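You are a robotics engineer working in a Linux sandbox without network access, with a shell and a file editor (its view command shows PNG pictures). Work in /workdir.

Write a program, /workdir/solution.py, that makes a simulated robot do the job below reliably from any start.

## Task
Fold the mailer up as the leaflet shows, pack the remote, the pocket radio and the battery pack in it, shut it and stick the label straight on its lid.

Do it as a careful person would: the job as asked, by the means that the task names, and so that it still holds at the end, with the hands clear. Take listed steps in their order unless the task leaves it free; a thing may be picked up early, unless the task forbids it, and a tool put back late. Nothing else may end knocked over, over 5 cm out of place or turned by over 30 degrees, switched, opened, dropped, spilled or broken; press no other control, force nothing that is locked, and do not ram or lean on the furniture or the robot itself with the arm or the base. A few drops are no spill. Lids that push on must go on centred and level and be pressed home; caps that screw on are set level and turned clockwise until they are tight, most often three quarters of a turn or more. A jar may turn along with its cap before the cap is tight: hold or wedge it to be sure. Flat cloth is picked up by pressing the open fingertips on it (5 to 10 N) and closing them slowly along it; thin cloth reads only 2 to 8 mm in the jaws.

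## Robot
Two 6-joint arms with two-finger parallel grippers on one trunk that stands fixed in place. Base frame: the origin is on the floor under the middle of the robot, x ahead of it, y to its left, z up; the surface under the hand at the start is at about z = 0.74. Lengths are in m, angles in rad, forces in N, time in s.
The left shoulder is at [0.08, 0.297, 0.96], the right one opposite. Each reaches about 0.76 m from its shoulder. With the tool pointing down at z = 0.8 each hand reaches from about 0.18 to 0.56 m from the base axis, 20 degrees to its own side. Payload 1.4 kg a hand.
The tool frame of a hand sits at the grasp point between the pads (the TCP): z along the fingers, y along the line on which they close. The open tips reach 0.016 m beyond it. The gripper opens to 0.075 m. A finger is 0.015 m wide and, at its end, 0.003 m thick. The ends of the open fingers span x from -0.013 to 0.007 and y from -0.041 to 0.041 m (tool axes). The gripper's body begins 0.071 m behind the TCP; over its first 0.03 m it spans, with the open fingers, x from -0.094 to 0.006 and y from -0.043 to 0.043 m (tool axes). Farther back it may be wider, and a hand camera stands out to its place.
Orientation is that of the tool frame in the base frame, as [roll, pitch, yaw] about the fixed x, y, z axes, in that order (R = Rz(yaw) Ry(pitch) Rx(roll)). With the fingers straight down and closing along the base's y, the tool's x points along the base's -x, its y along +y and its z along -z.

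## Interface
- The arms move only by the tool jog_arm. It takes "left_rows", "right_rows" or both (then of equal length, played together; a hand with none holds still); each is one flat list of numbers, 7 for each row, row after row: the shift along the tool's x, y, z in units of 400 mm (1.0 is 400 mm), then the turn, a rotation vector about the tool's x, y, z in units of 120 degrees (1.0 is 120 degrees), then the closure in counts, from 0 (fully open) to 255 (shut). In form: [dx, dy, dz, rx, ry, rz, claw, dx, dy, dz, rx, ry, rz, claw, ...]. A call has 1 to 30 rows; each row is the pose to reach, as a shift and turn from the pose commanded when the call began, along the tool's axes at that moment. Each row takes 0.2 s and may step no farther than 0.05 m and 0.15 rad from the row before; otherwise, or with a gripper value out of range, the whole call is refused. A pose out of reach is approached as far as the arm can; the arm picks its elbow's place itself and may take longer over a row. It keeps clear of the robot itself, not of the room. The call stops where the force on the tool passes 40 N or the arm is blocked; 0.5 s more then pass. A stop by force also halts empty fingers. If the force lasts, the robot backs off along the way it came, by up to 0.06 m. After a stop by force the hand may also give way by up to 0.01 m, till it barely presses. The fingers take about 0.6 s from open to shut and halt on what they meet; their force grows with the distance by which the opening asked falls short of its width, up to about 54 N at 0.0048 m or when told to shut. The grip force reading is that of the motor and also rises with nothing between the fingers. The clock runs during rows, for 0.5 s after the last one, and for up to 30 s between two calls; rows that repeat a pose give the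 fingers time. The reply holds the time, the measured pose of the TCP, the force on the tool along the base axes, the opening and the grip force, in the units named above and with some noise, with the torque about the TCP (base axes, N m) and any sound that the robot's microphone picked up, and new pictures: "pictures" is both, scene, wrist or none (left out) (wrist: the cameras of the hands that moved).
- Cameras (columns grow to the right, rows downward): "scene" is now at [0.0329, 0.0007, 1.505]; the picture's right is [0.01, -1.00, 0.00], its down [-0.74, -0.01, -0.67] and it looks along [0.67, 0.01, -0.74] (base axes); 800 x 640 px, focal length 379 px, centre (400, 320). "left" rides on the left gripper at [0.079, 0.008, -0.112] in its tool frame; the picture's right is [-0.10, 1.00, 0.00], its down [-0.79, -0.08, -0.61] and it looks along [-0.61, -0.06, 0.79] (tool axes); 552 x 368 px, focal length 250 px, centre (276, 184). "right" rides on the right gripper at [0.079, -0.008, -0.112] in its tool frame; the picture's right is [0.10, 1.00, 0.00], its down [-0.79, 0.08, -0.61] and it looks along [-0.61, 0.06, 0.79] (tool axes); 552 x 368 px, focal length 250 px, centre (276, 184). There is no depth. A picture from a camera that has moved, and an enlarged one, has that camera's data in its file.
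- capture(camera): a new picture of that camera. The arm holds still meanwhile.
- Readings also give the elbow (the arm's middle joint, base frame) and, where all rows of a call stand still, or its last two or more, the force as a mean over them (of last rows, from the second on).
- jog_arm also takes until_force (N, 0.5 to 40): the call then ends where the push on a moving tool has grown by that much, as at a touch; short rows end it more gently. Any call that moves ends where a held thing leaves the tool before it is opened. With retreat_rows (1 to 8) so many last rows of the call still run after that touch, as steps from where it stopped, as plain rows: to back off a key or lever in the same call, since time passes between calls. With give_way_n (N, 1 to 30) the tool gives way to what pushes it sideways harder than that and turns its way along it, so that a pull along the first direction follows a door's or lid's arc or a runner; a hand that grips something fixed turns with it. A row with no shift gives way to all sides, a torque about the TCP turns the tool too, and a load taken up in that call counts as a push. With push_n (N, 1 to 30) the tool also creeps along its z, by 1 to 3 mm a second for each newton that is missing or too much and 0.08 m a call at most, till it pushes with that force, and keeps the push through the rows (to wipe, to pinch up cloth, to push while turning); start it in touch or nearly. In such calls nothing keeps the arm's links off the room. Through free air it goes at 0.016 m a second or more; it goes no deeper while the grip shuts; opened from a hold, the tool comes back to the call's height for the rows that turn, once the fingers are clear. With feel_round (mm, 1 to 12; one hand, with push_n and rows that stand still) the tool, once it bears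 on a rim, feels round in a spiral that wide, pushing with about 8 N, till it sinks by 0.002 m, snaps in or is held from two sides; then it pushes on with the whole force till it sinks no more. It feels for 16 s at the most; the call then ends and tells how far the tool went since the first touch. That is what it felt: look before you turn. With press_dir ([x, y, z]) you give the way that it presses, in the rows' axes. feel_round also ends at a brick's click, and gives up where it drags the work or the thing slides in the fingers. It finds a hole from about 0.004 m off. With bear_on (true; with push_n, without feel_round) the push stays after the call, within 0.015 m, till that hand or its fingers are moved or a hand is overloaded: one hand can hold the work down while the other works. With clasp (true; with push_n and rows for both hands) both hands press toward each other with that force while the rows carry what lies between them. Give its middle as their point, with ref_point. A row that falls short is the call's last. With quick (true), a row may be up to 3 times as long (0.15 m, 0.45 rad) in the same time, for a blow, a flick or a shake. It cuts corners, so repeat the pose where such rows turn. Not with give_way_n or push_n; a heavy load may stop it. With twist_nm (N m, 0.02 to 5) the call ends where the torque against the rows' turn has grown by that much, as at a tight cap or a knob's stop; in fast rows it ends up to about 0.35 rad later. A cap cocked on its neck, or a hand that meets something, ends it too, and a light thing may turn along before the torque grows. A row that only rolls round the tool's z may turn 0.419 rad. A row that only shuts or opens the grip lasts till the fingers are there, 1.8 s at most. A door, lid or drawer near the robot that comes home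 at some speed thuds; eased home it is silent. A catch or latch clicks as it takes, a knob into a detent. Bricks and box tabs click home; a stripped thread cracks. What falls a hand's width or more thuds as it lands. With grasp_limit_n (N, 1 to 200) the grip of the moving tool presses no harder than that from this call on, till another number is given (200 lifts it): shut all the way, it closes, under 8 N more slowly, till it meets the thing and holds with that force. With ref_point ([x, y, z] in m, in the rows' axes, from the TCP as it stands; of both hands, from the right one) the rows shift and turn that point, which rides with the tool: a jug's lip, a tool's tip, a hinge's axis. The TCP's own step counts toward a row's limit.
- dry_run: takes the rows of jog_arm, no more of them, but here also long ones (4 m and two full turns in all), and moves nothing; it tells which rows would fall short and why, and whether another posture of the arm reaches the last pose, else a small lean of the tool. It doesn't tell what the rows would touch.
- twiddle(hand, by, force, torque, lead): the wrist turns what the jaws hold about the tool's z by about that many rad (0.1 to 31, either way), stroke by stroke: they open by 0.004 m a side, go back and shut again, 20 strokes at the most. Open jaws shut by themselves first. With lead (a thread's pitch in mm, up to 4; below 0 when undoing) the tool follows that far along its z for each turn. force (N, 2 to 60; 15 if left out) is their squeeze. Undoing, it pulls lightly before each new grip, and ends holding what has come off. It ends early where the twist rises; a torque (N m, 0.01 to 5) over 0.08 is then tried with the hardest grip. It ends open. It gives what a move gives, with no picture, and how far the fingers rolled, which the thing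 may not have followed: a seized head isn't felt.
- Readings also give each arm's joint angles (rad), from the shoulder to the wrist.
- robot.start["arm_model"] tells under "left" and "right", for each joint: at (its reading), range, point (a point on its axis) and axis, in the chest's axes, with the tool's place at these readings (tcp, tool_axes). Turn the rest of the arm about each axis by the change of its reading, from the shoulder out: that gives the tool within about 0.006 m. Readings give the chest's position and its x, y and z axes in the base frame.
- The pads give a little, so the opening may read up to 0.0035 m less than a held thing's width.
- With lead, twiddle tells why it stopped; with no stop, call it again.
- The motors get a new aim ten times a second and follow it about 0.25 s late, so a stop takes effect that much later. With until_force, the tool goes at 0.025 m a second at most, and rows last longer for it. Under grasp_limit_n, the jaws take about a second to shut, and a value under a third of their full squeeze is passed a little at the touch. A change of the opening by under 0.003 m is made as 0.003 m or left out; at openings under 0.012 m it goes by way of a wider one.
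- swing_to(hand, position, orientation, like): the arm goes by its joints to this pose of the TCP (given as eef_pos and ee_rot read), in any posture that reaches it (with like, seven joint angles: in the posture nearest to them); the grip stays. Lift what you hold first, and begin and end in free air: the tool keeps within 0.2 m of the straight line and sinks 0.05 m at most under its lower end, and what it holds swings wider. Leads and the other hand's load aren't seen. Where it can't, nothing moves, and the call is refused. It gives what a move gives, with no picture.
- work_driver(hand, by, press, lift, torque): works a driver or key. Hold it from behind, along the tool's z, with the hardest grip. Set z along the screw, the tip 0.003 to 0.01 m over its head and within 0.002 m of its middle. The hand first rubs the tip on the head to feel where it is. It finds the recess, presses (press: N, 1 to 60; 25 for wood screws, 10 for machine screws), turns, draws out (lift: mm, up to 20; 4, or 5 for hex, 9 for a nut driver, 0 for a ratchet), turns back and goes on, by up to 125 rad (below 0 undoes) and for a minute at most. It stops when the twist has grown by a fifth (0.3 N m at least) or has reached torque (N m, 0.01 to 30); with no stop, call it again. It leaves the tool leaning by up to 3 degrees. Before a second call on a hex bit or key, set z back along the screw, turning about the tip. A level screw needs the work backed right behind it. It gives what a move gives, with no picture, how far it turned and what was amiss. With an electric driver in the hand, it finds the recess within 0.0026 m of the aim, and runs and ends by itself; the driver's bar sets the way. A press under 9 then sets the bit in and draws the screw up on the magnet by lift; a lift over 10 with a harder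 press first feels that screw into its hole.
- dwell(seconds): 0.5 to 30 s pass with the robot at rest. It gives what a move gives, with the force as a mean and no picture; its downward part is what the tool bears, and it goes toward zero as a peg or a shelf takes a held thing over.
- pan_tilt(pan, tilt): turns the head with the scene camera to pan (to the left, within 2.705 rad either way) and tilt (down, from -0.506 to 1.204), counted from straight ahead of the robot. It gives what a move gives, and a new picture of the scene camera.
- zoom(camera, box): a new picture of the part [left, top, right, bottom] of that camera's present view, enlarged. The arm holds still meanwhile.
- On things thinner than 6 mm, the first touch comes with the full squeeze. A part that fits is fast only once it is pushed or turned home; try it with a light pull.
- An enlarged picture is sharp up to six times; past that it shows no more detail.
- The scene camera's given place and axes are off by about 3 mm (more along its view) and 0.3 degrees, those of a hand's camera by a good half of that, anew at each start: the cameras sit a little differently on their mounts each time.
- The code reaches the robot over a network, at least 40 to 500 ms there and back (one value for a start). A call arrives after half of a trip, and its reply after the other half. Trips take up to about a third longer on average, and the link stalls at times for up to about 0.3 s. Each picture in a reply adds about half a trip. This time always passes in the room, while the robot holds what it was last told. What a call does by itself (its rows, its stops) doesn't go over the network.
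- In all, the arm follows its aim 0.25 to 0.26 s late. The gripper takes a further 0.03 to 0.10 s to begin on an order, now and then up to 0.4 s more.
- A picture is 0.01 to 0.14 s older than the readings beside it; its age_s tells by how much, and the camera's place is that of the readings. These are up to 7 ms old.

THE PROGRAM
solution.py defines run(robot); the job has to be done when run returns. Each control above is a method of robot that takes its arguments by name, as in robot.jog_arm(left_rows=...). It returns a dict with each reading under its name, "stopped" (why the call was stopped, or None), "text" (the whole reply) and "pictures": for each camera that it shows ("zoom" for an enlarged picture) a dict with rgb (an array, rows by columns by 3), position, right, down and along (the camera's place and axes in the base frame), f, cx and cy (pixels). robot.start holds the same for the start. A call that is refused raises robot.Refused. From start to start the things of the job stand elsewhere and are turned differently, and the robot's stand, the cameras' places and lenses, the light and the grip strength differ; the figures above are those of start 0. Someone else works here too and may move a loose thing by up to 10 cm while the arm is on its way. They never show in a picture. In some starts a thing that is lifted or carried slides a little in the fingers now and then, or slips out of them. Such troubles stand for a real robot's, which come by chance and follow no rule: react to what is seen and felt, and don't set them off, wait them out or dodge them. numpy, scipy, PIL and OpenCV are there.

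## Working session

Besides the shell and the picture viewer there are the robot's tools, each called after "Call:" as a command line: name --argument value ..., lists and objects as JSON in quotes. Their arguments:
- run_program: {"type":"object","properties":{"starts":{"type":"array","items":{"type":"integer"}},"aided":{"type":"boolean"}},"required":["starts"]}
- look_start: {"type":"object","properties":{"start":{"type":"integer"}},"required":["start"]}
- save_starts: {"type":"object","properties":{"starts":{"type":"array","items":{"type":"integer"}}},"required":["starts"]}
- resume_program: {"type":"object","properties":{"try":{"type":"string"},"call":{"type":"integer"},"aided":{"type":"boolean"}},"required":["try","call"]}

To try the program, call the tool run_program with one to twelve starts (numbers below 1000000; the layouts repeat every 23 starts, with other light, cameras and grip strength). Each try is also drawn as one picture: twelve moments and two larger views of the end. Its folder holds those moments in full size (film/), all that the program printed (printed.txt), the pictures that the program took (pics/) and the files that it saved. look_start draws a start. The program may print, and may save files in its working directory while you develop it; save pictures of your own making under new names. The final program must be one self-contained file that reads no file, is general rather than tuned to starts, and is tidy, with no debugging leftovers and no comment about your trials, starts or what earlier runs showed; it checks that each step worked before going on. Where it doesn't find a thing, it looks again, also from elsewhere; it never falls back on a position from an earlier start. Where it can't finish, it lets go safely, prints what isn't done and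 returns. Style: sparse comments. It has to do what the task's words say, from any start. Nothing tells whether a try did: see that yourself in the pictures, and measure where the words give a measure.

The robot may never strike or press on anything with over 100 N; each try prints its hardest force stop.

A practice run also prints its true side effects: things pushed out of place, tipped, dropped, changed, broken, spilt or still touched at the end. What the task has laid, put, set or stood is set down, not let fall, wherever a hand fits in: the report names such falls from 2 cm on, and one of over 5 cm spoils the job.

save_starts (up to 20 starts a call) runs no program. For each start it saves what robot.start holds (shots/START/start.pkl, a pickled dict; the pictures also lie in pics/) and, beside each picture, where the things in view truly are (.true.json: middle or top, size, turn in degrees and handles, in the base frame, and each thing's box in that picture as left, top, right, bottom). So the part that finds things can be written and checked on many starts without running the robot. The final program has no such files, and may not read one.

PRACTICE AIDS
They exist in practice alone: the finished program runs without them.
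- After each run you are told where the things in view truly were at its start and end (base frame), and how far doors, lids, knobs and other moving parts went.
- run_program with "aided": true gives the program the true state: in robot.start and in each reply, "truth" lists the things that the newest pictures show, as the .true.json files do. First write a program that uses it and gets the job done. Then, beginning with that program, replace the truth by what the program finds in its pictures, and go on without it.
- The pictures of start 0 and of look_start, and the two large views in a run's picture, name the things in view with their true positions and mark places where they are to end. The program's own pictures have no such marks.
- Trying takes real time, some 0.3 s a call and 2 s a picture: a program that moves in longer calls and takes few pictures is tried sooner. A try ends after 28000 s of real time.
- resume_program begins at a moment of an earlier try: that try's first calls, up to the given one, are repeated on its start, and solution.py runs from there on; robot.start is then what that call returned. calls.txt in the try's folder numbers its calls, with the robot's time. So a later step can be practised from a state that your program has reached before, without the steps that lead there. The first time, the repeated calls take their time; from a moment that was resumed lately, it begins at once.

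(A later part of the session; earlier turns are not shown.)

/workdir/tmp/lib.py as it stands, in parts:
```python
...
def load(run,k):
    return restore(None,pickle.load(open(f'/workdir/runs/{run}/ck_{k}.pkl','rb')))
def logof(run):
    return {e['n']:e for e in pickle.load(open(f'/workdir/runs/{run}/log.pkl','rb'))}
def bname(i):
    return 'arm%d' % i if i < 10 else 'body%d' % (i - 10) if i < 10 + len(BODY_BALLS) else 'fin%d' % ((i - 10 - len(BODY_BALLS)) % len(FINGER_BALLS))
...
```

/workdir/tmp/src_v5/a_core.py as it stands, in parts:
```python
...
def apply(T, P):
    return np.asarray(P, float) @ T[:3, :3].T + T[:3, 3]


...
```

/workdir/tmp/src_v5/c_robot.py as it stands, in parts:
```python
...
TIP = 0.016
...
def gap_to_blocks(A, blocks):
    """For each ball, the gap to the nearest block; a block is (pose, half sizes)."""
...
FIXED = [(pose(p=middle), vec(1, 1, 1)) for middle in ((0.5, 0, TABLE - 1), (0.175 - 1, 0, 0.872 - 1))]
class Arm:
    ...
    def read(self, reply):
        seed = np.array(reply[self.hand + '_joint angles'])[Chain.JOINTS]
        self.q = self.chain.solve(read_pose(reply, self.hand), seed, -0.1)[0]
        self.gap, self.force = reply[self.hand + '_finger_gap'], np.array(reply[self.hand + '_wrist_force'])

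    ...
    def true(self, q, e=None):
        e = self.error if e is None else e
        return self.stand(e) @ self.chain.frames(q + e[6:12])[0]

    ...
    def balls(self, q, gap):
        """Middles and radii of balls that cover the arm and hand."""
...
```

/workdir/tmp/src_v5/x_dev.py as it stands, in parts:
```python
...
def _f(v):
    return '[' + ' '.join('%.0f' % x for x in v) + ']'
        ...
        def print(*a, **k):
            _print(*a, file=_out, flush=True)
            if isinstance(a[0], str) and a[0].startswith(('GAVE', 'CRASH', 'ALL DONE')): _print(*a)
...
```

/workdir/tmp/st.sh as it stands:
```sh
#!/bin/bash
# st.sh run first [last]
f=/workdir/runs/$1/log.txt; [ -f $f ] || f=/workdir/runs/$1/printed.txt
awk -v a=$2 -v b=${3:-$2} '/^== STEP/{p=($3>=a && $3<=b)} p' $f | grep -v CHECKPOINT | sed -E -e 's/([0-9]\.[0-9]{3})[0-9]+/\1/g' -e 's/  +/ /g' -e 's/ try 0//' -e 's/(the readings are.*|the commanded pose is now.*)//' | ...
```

```bash
cd /workdir && W=170 tmp/st.sh 058_start18 25 25 | grep -v "^[0-9]* *r \[" | head -24; echo; W=170 tmp/st.sh 058_start13 18 18 | head -20; echo; W=170 tmp/st.sh 058_start15 1 1 | head -50; cat runs/058_start13/printed.txt | head; ls runs/058_start13 | grep -v "^v\|^ck"
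```

```text
== STEP 25 shut the lid
451 LOOK69 share 0.95 at [385 47 -76] moved [0 0 0] err [-5 -5 -0] topL:85/66 innerL:95/78 | 
 choose the tuck flap l [0.0, 30.0, 0.0] room 13 slack 0.49
 choose the lid r [0.0, 38.0, 0.0] room 14 slack 0.58
453 lead 0 40 trim [4 1 3] l [-1 41 221] aim [-1 42 222] F [3 5 2] (390 52 -76) lid=1
454 lead 11 46 trim [3 1 3] l [-1 16 216] aim [-2 14 215] F [-3 -2 -1] (390 52 -76) flap=46 lid=8
455 lead 23 52 trim [0 0 3] l [-1 -13 200] aim [-3 -18 196] F [0 3 4] (390 52 -76) flap=53 lid=17
456 lead 34 58 trim [-2 -0 2] l [-1 -38 177] aim [-5 -43 172] F [2 4 2] (390 52 -76) flap=62 lid=28
457 lead 45 64 trim [-4 -1 0] l [-1 -57 151] aim [-7 -61 144] F [2 3 3] (390 52 -76) flap=67 lid=40 wingL=94
460 tuck 48 78 trim [-2 -1 3] l [-2 -62 130] aim [-12 -57 125] F [-2 -2 2] (390 52 -76) flap=76 lid=47 wingL=100
461 tuck 50 92 trim [-3 -1 2] l [-3 -57 123] aim [-16 -43 119] F [3 -4 2] (390 52 -76) flap=90
462 tuck 52 104 trim [-8 -2 -1] l [-3 -46 115] aim [-16 -32 117] F [1 -4 4] (390 52 -76) flap=111
463 tuck 54 113 trim [-12 -3 -7] l [-4 -44 113] aim [-15 -30 115] F [-0 -5 5] (390 52 -76) flap=115 innerL=77
464 tuck 56 114 trim [-18 -4 -9] l [-12 -41 103] aim [-15 -33 107] F [-3 -2 3] (373 48 -77) lid=26 flap=63 wingL=94 innerL=62 topL=55
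465 tuck 62 113 trim [-23 -6 -12] l [-15 -46 93] aim [-13 -44 96] F [-1 0 2] (347 41 -87) lid=22 flap=76 wingL=90
466 tuck 68 112 trim [-25 -6 -15] l [-15 -52 80] aim [-12 -51 82] F [0 1 1] (337 39 -90) flap=61
467 tuck 73 108 trim [-25 -6 -16] l [-13 -58 67] aim [-11 -57 69] F [2 2 1] (337 39 -90) 
469 over l [0 -16 121] aim [-0 -13 121] F [-4 -2 2] (317 48 -96) lid=2 flap=4
472 home l [-26 -51 45] aim [-28 -50 44] F [-1 -0 2] (317 48 -96) lid=10 back=88 bearL=87 outerL=51 flap=34
477 LOOK70 share 0.25 at [385 46 -83] moved [-0 -2 -7] err [64 -0 11] lid:45/nan flap:40/nan wingL:77/89 outerL:87/51 topL:85/56 innerL:95/63 wingR:81/89 | 
478 LOOK71 try 1 share 0.66 at [374 37 -94] moved [-11 -10 -18] err [53 -9 -0] lid:32/nan flap:3/nan wingL:78/89 outerL:87/51 topL:85/56 innerL:95/63 | 
shut the lid: 54 degrees short
 choose the tuck flap l [-8.0, 30.0, 0.0] room 12 slack 0.34
 choose the lid r [-10.0, 30.0, 0.0] room 18 slack 0.51

== STEP 18 pack the radio
316 THING45 radio [238 338 37] true [238 340 749 36 0] 
 choose the radio l [0.0, 0.0, 0.0, 0.0, -1.0, 0.0] room -23 slack 0.25 stand:-23@1/body12 topR:-5@3/fin13 outerR:-4@3/fin13 innerR:-3@3/fin13
 choose the radio l [0.0, 10.0, 14.0, 0.0, -1.0, 0.0] room -5 slack 0.25 topR:-5@3/fin13 outerR:-4@3/fin13 innerR:-3@3/fin13 bearR:-2@3/fin13
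317 THING46 radio [234 340 37] true [238 340 749 36 0] 
 ! 318 jog_arm ['stopped in row 4 (left hand): the force on the tool passed its limit at 40 N (
pack the radio: a hand met something
323 LOOK47 share 0.94 at [388 44 -92] moved [0 0 -0] err [1 -2 0] | 
324 THING48 radio [238 338 37] true [238 340 749 36 0] 
 choose the radio l [0.0, 0.0, 0.0, 0.0, -1.0, 0.0] room -23 slack 0.25 stand:-23@1/body12 topR:-5@3/fin13 outerR:-4@3/fin13 innerR:-3@3/fin13
 choose the radio l [0.0, 10.0, 14.0, 0.0, -1.0, 0.0] room -5 slack 0.25 topR:-5@3/fin13 outerR:-4@3/fin13 innerR:-3@3/fin13 bearR:-2@3/fin13
325 THING49 radio [234 339 38] true [238 340 749 36 0] 
328 gripped radio 0.057 l [-290 -161 7] aim [-291 -161 4] F [-1 4 2] (387 46 -92) 
330 THING50 radio [398 -2 169] true [369 18 845 -100 18] slid -2
332 set radio 0.057 l [29 -19 16] aim [30 -19 10] F [-2 -1 4] (387 46 -92) 
336 LOOK51 share 0.94 at [390 42 -91] moved [2 -2 1] err [1 -3 0] | 
337 THING52 radio [368 14 78] true [368 17 752 -101 0] 

== STEP 1 lay the mailer straight
places [0.487 0.03 ] [0.442 0.19 ] [0.442 0.05 ]
 choose the remote l [0.0, 0.0, 0.0, 0.0, -1.0, 0.0] room 29 slack 0.45
33 THING10 remote [490 397 80] true [481 398 748 -100 0] 
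36 gripped remote 0.039 l [209 291 4] aim [209 292 4] F [2 0 2] (490 39 37) 
38 THING11 remote [400 0 1] true [456 417 790 -179 1] slid 0
41 set remote 0.039 l [198 328 5] aim [199 330 3] F [-0 -1 2] (490 39 37) 
45 THING12 remote [464 417 1] true [455 416 748 -180 0] 
 choose the radio l [0.0, -10.0, 0.0, 0.0, -1.0, 0.0] room 25 slack 0.48
46 THING13 radio [616 381 98] true [605 378 749 -82 0] 
49 gripped radio 0.055 l [299 201 8] aim [299 203 4] F [-10 5 2] (490 39 37) 
51 THING14 radio [398 1 0] true [407 519 786 -90 10] slid -2
54 set radio 0.055 l [228 433 12] aim [229 432 4] F [-3 -0 5] (490 39 37) 
58 THING15 radio [424 522 89] true [413 521 749 -90 0] 
slide {'left': array([-0. , 0.22 , 0.003]), 'right': array([-0.1 , -0.1 , 0.003])} 7 [0.495 0.036 ] -7.804
61 down l [-4 220 2] aim [-5 225 -5] F [-3 4 7] (490 39 37) 
61 down r [-105 -99 3] aim [-114 -97 -15] F [8 -2 6] (490 39 37) 
62 slid lag [21.671 -0.226 0.264] l [137 165 3] aim [154 151 -10] F [-2 0 8] (493 39 5) 
62 slid lag [ 2.988 -3.913 1.026] r [-148 11 2] aim [-158 20 -11] F [-5 -3 6] (493 39 5) 
64 LOOK16 share 0.60 at [503 39 5] moved [7 3 8] err [10 0 0] | 
67 LOOK17 try 1 share 0.73 at [503 39 5] moved [7 3 8] err [10 0 0] | 
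slide {'left': array([-0.1 , 0.2 , 0.003]), 'right': array([-0.08 , -0.1 , 0.003])} 7 [0.495 0.035 ] -38.817
70 down l [-104 200 1] aim [-107 201 -6] F [3 -1 7] (493 39 5) 
70 down r [-84 -101 2] aim [-89 -104 -13] F [2 1 8] (493 39 5) 
71 slid lag [25.019 1.459 -0.464] l [40 209 3] aim [62 207 -11] F [2 -1 7] (492 34 -24) 
71 slid lag [3.247 3.262 0.787 ] r [-140 -17 2] aim [-148 -5 -11] F [0 -3 6] (492 34 -24) 
73 LOOK18 share 0.57 at [502 34 -24] moved [6 -1 10] err [10 0 0] | 
76 LOOK19 try 1 share 0.77 at [502 34 -24] moved [6 -1 10] err [10 0 -0] | 
slide {'left': array([-0.16 , 0.04 , 0.003]), 'right': array([ 0.08 , -0.1 , 0.003])} 7 [0.493 0.031] -63.622
79 down l [-166 38 1] aim [-167 39 -7] F [-4 1 7] (492 34 -24) 
79 down r [73 -103 3] aim [64 -117 -22] F [-4 -5 10] (492 34 -24) 
80 slid lag [11.477 -0.678 0.697] l [-111 127 2] aim [-96 138 -9] F [-0 -3 5] (490 36 -52) 
80 slid lag [ 1.046 -5.416 1.097] r [-18 -130 2] aim [-36 -145 -14] F [-0 -3 4] (490 36 -52) 
82 LOOK20 share 0.66 at [500 36 -52] moved [6 4 8] err [10 0 0] | 
85 LOOK21 try 1 share 0.77 at [500 36 -52] moved [6 4 8] err [10 -0 0] | 
slide {'left': array([-0.2 , 0. , 0.003]), 'right': array([ 0.12 , -0.1 , 0.003])} 7 [0.487 0.03 ] -89.999
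 ! 88 jog_arm ['stopped in row 4 (right hand): the force on the tool passed its limit at 40 N (
lay the mailer straight: a hand met something
97 LOOK22 share 0.77 at [500 36 -52] moved [0 -0 0] err [10 1 0] | 
places [0.487 0.03 ] [0.442 0.19 ] [0.442 0.05 ]
slide {'left': array([-0.2 , 0. , 0.003]), 'right': array([ 0.12 , -0.1 , 0.003])} 7 [0.487 0.03 ] -90.0
100 down l [-201 -4 1] aim [-205 -5 -6] F [-1 -1 6] (490 35 -52) 
100 down r [118 -103 2] aim [115 -115 -15] F [0 0 7] (490 35 -52) 
101 slid lag [10.285 0.262 0.716 ] l [-164 106 2] aim [-154 120 -9] F [-3 -3 5] (477 33 -83) 
101 slid lag [-1.354 -2.215 0.928] r [23 -166 2] aim [10 -184 -10] F [2 6 5] (477 33 -83) 
103 LOOK23 share 0.81 at [487 33 -83] moved [-1 2 3] err [10 -0 0] | 
slide {'left': array([-0.12 , -0.1 , 0.003]), 'right': array([0.2 , 0.02 , 0.003])} 3 [0.487 0.03 ] -90.0
106 down l [-120 -105 1] aim [-123 -107 -7] F [-0 -0 8] (477 33 -83) 
106 down r [204 16 3] aim [203 1 -18] F [0 -1 8] (477 33 -83) 
107 slid lag [ 3.448 -1.159 1.282] l [-133 -83 2] aim [-139 -73 -7] F [-0 -5 5] (481 34 -87) 
ALL DONE
calls.txt
film
film.png
log.pkl
log.txt
pics
printed.txt
sheet0.jpg
sheet1.jpg
sheet2.jpg
sheet3.jpg
sheet4.jpg
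solution.py
```

```bash
cd /workdir && cat > tmp/c9.py <<'E'
exec(open('tmp/lib.py').read())
for run,n,k in (('058_start13',318,18),('058_start15',88,1),('058_start1',276,14)):
    L=logof(run); job=load(run,k)
    for i in (n-1,n,n+1):
        e=L[i]
        for a in job.bot.arms:
            if np.abs(e[a.hand]['q']-L[i-1][a.hand]['q']).max()<0.002 if i-1 in L else False: continue
            q=e[a.hand]['q']; b=a.balls(q,e[a.hand]['gap'])
            g={nm:gap_to_blocks(b,[bl]) for nm,bl in [('table',FIXED[0]),('stand',FIXED[1])]+list(job.things.items())}
            print(run,i,e['name'],a.hand,'q',q.round(2),'tip',_f(apply(a.true(q),[0,0,TIP])*1e3),'F',e[a.hand]['F'],' '.join('%s:%.0f/%s'%(nm,v.min()*1e3,bname(v.argmin())) for nm,v in g.items() if v.min()<0.03))
    print([l for l in open(f'runs/{run}/calls.txt') if l.startswith(str(n))][0][:200]); print([l for l in open(f'runs/{run}/log.txt') if f'! {n} ' in l][0][:400])
E
python3 tmp/c9.py
```

```text
058_start13 317 jog_arm left q [-0.23  0.1   2.43  0.68  1.72  0.71] tip [234 335 803] F [-3.9  1.7  1.3] stand:22/fin12
058_start13 317 jog_arm right q [-0.68 -0.13  1.89  1.44  1.54  0.01] tip [197 -420 983] F [-0.7 -0.1 -0.5] 
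058_start13 318 jog_arm left q [-0.26  0.3   2.51  0.4   1.72  0.69] tip [230 338 748] F [0.  0.3 1.2] table:2/fin0 stand:1/body12 radio:1/fin2
318 643.1 s jog_arm

  ! 318 jog_arm ['stopped in row 4 (left hand): the force on the tool passed its limit at 40 N (the readings are from after the stop); the commanded pose is now the measured one']

058_start15 87 jog_arm left q [0.36 0.59 1.88 0.65 1.59 0.01] tip [375 193 767] F [ 4.4 -1.3 -0.6] table:28/fin0
058_start15 88 jog_arm left q [0.36 0.65 1.9  0.59 1.59 0.01] tip [373 193 745] F [ 5.1 -0.6 -1.3] table:6/fin0
058_start15 88 jog_arm right q [ 0.41  0.93  1.34  0.68  1.56 -0.04] tip [491 -122 745] F [ 5.2  2.  -0.1] table:5/fin1
88 224.2 s jog_arm

  ! 88 jog_arm ['stopped in row 4 (right hand): the force on the tool passed its limit at 40 N (the readings are from after the stop); the commanded pose is now the measured one']
Traceback (most recent call last):
  File "/workdir/tmp/c9.py", line 5, in <module>
    e=L[i]
      ~^^^
KeyError: 275
```

```bash
cd /workdir && grep -h "out of reach" runs/05[1-9]_*/log.txt runs/060*/log.txt runs/060*/printed.txt | cut -c1-220 | head -20; cat tmp/fake2.py; cat tmp/fall.sh; cat tmp/full.py; cat build.py
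```

```text
  ! 141 jog_arm ['left hand out of reach, approached as far as the arm can: row 9 (row 9: the arm would meet the other arm; short by 0.007 m and 0.017 rad)']
  ! 129 jog_arm ["right hand out of reach, approached as far as the arm can: row 1 (row 1: the arm can't take that pose from this posture; short by 0.0 m and 0.07 rad)"]
  ! 210 jog_arm ['right hand out of reach, approached as far as the arm can: row 4 (row 4: joint 4 at its end (1 is at the shoulder); short by 0.013 m and 0.052 rad)']
  ! 260 jog_arm ['left hand out of reach, approached as far as the arm can: row 3 (row 3: the arm would meet the other arm; short by 0.006 m and 0.017 rad)']
"""kinematic dry run of the whole job:  python3 tmp/fake2.py START [first last]"""
import sys,os,pickle,glob,numpy as np,time
exec(''.join(open(f).read() for f in sorted(glob.glob('/workdir/src/[a-x]_*.py'))))
os.makedirs('/tmp/fake',exist_ok=True); os.chdir('/tmp/fake')
N=int(sys.argv[1])
class Refused(Exception): pass
class Fake:
    Refused=Refused
    def __init__(s):
        s.start=pickle.load(open(f'/workdir/shots/{N}/start.pkl','rb')); s.arms={h:Arm(s.start,h) for h in HANDS}
        s.order={h:a.order.copy() for h,a in s.arms.items()}; s.q={h:a.q.copy() for h,a in s.arms.items()}; s.claw={h:0 for h in HANDS}; s.t=0; s.n=0; s.pics=0
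    def reply(s,dt):
        s.t+=dt+0.3; r=dict(clock=s.t,stopped=None,text='',pictures={})
        for h in HANDS:
            T=s.arms[h].chain.frames(s.q[h])[0]
            r[h+'_eef_pos']=T[:3,3].tolist(); r[h+'_ee_rot']=Rotation.from_matrix(T[:3,:3]).as_euler('xyz').tolist()
            r[h+'_joint angles']=np.insert(s.q[h],2,0).tolist(); r[h+'_finger_gap']=max(0.002,round(0.075*(1-s.claw[h]/255),4)); r[h+'_wrist_force']=[0,0,0]; r[h+'_gripper_force']=0
        for k in ('scene','zoom','left','right'): r['pictures'][k]=s.start['pictures']['scene']
        return r
    def check(s):
        A,B=(s.arms[h].balls(s.q[h],0.075*(1-s.claw[h]/255)) for h in HANDS)
        jm=min(np.minimum(s.q[h]-a.chain.range[:,0],a.chain.range[:,1]-s.q[h]).min() for h,a in s.arms.items())
        T=[job.things[n] for n in ('feeder','leaflet','wall') if n in job.things]
        for h,X in zip(HANDS,(A,B)):
            g=gap_to_blocks(X,FIXED[1:])
            if g.min()<-0.006 and os.environ.get('V'): print('     STAND',s.n,h,g.argmin(),(X[g.argmin()]*1e3).round(),'tip',(apply(s.arms[h].true(s.q[h]),[0,0,TIP])*1e3).round())
            if T:
                g=gap_to_blocks(X,T)
                if g.min()<-0.006 and os.environ.get('V'): print('     THING',s.n,h,g.argmin(),(X[g.argmin()]*1e3).round(),'%.0f'%(g.min()*1e3),'tip',(apply(s.arms[h].true(s.q[h]),[0,0,TIP])*1e3).round())
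        return [jm*1e2,1e3*gap_to_balls(A,B).min(),1e3*gap_to_blocks(np.vstack([A,B]),FIXED[1:]).min(),1e3*gap_to_blocks(np.vstack([A,B]),T).min() if T else 99]
    def jog_arm(s,**k):
        s.n+=1; rows={h:np.reshape(k[h+'_rows'],(-1,7)) for h in HANDS if h+'_rows' in k}; n=len(next(iter(rows.values()))); assert n<=30
        O=dict(s.order); C=[]
        for i in range(n):
            for h,r in rows.items():
                T=O[h]@pose(rot(r[i,3:6]*rad(120)),r[i,:3]*0.4); d,a=apart(T,s.order[h])
                if d>0.05 or a>0.15: print('   FAKE refused step',h,i,d,a)
                s.order[h]=T; s.q[h],m=s.arms[h].chain.solve(T,s.q[h]); s.claw[h]=r[i,6]
                if m>0.002: print('   FAKE miss',h,i,m)
            if i%2==0 or i==n-1: C.append(s.check())
        c=np.min(C,0)
        if c[0]<1.5 or c[1:].min()<2: print('   call',s.n,'rows',n,list(rows),'joint %.0f arms %.0f stand %.0f things %.0f'%tuple(c),'<<<<<<')
        return s.reply(0.2*n+0.5)
    def __getattr__(s,name):
        if name.startswith('_'): raise AttributeError
        def f(**k): s.n+=1; return s.reply(k.get('seconds',0))
        return f
d=pickle.load(open(f'/workdir/runs/{"048" if N<12 else "057"}_start{N}/survey.pkl','rb'))
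TR={t['name'].replace('pocket ',''):t for w in d['views'].values() for t in w['truth'] or []}
def get_ready(job):
    job.park(); job.B=d['B']; w=d['views']['all']; v=View.__new__(View); v.__dict__.update(w['view']); v.table=table_tint([v])
    job.bot.overview=lambda *a: v
    job.measure_room()
    for n in SIZES: job.note(n,shifted(flat_pose(*TR[n]['centre'][:2],rad(TR[n]['yaw'])),0.075*UP*(n=='label')))
    print('low',job.low,'high',job.high)
def look(job,failed=None,**e):
    job.angles.update(e); job.bot.robot.pics+=1
    if 'last_goal' in globals() and last_goal is not None: pass
Job.get_ready=get_ready; Job.look=look
def search(job,n): return job.note(n,job.places[n])
Job.search=search; Job.spot=lambda job,view,name,near=None,z=None: label_goal(job) if z else None
find_thing=lambda *a,**k: None
holds=lambda arm,name: True
robot_mask=lambda *a: 0
audit_thing=lab=peek=say=checkpoint=lambda *a,**k: None
_sd=set_down
def set_down(job,name,goal,*a):
    _sd(job,name,goal,*a); job.places[name]=flat_pose(*goal[:2,3],yaw_of(goal)); print('  SET',name,goal[:2,3])
def seek_in_box(job,name): job.note(name,job.places[name]); return True
_dn=draw_near
def draw_near(job,name):
    _dn(job,name); F=job.places[name]; job.places[name]=flat_pose(*(F[:2,3]-0.035*unit((F[:3,3]-job.left.chain.point[0])[:2])),yaw_of(F)); print('  DREW',name)
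_ins=insist
def insist(job,what,place,holder,action,least):
    bring(job,place,holder); action[0](job,*action[1:])
_tw=twist
def twist(job,arm,panel,*a):
    h=other(job,arm); b=h.balls(h.joints_for(h.held,h.q)[0],0)
    print('  FAKE holder vs',panel,'%.0f'%(1e3*min(gap_to_blocks(b,panel_blocks(job.B,{**job.angles,'lid':l,panel:x},[n for n in PANELS if n not in (panel,'lid')])).min() for x in range(0,110,10) for l in (0,4))))
    _tw(job,arm,panel,*a)
f=Fake(); job=Job(f); t0=time.time()
dev_run(f,0,int(sys.argv[2]) if len(sys.argv)>2 else 99,job)
print('sim time %.0f calls %d looks %d cpu %.0f'%(f.t,f.n,f.pics,time.time()-t0))
#!/bin/bash
# dry-run all layouts into /tmp/fake/N.txt
mkdir -p /tmp/fake; for s in ${@:-0 1 2 3 4 5 6 7 8 9 10 11}; do echo $s; done | xargs -P2 -I{} sh -c 'OMP_NUM_THREADS=1 OPENBLAS_NUM_THREADS=1 python3 /workdir/tmp/fake2.py {} > /tmp/fake/{}.txt 2>&1'
for s in ${@:-0 1 2 3 4 5 6 7 8 9 10 11}; do echo "#### $s"; awk '/^== STEP/{st=$3} /places|SET|DREW|GAVE|CRASH|Error|FAKE|sim time|go |room -(0*[89]|[1-9][0-9])|arms -|things -|stand -[1-9][0-9]|joint [01] /{print st":"$0}' /tmp/fake/$s.txt | cut -c1-150; done
def run(robot):
    dev_run(robot, quiet=True)
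import sys,glob,pickle,base64,zlib
parts=[open(f).read() for f in sorted(glob.glob('src/[a-w]_*.py'))]
if len(sys.argv)>1:
    parts.append(open('src/x_dev.py').read())
    if len(sys.argv)>2:
        raw=open(sys.argv[2],'rb').read(); print('resume at call',pickle.loads(raw)['calls'])
        parts.append('STATE = %r\n'%base64.b64encode(zlib.compress(raw)))
    parts.append(open(sys.argv[1]).read())
s=''.join(parts); compile(s,'solution.py','exec'); open('solution.py','w').write(s)
```

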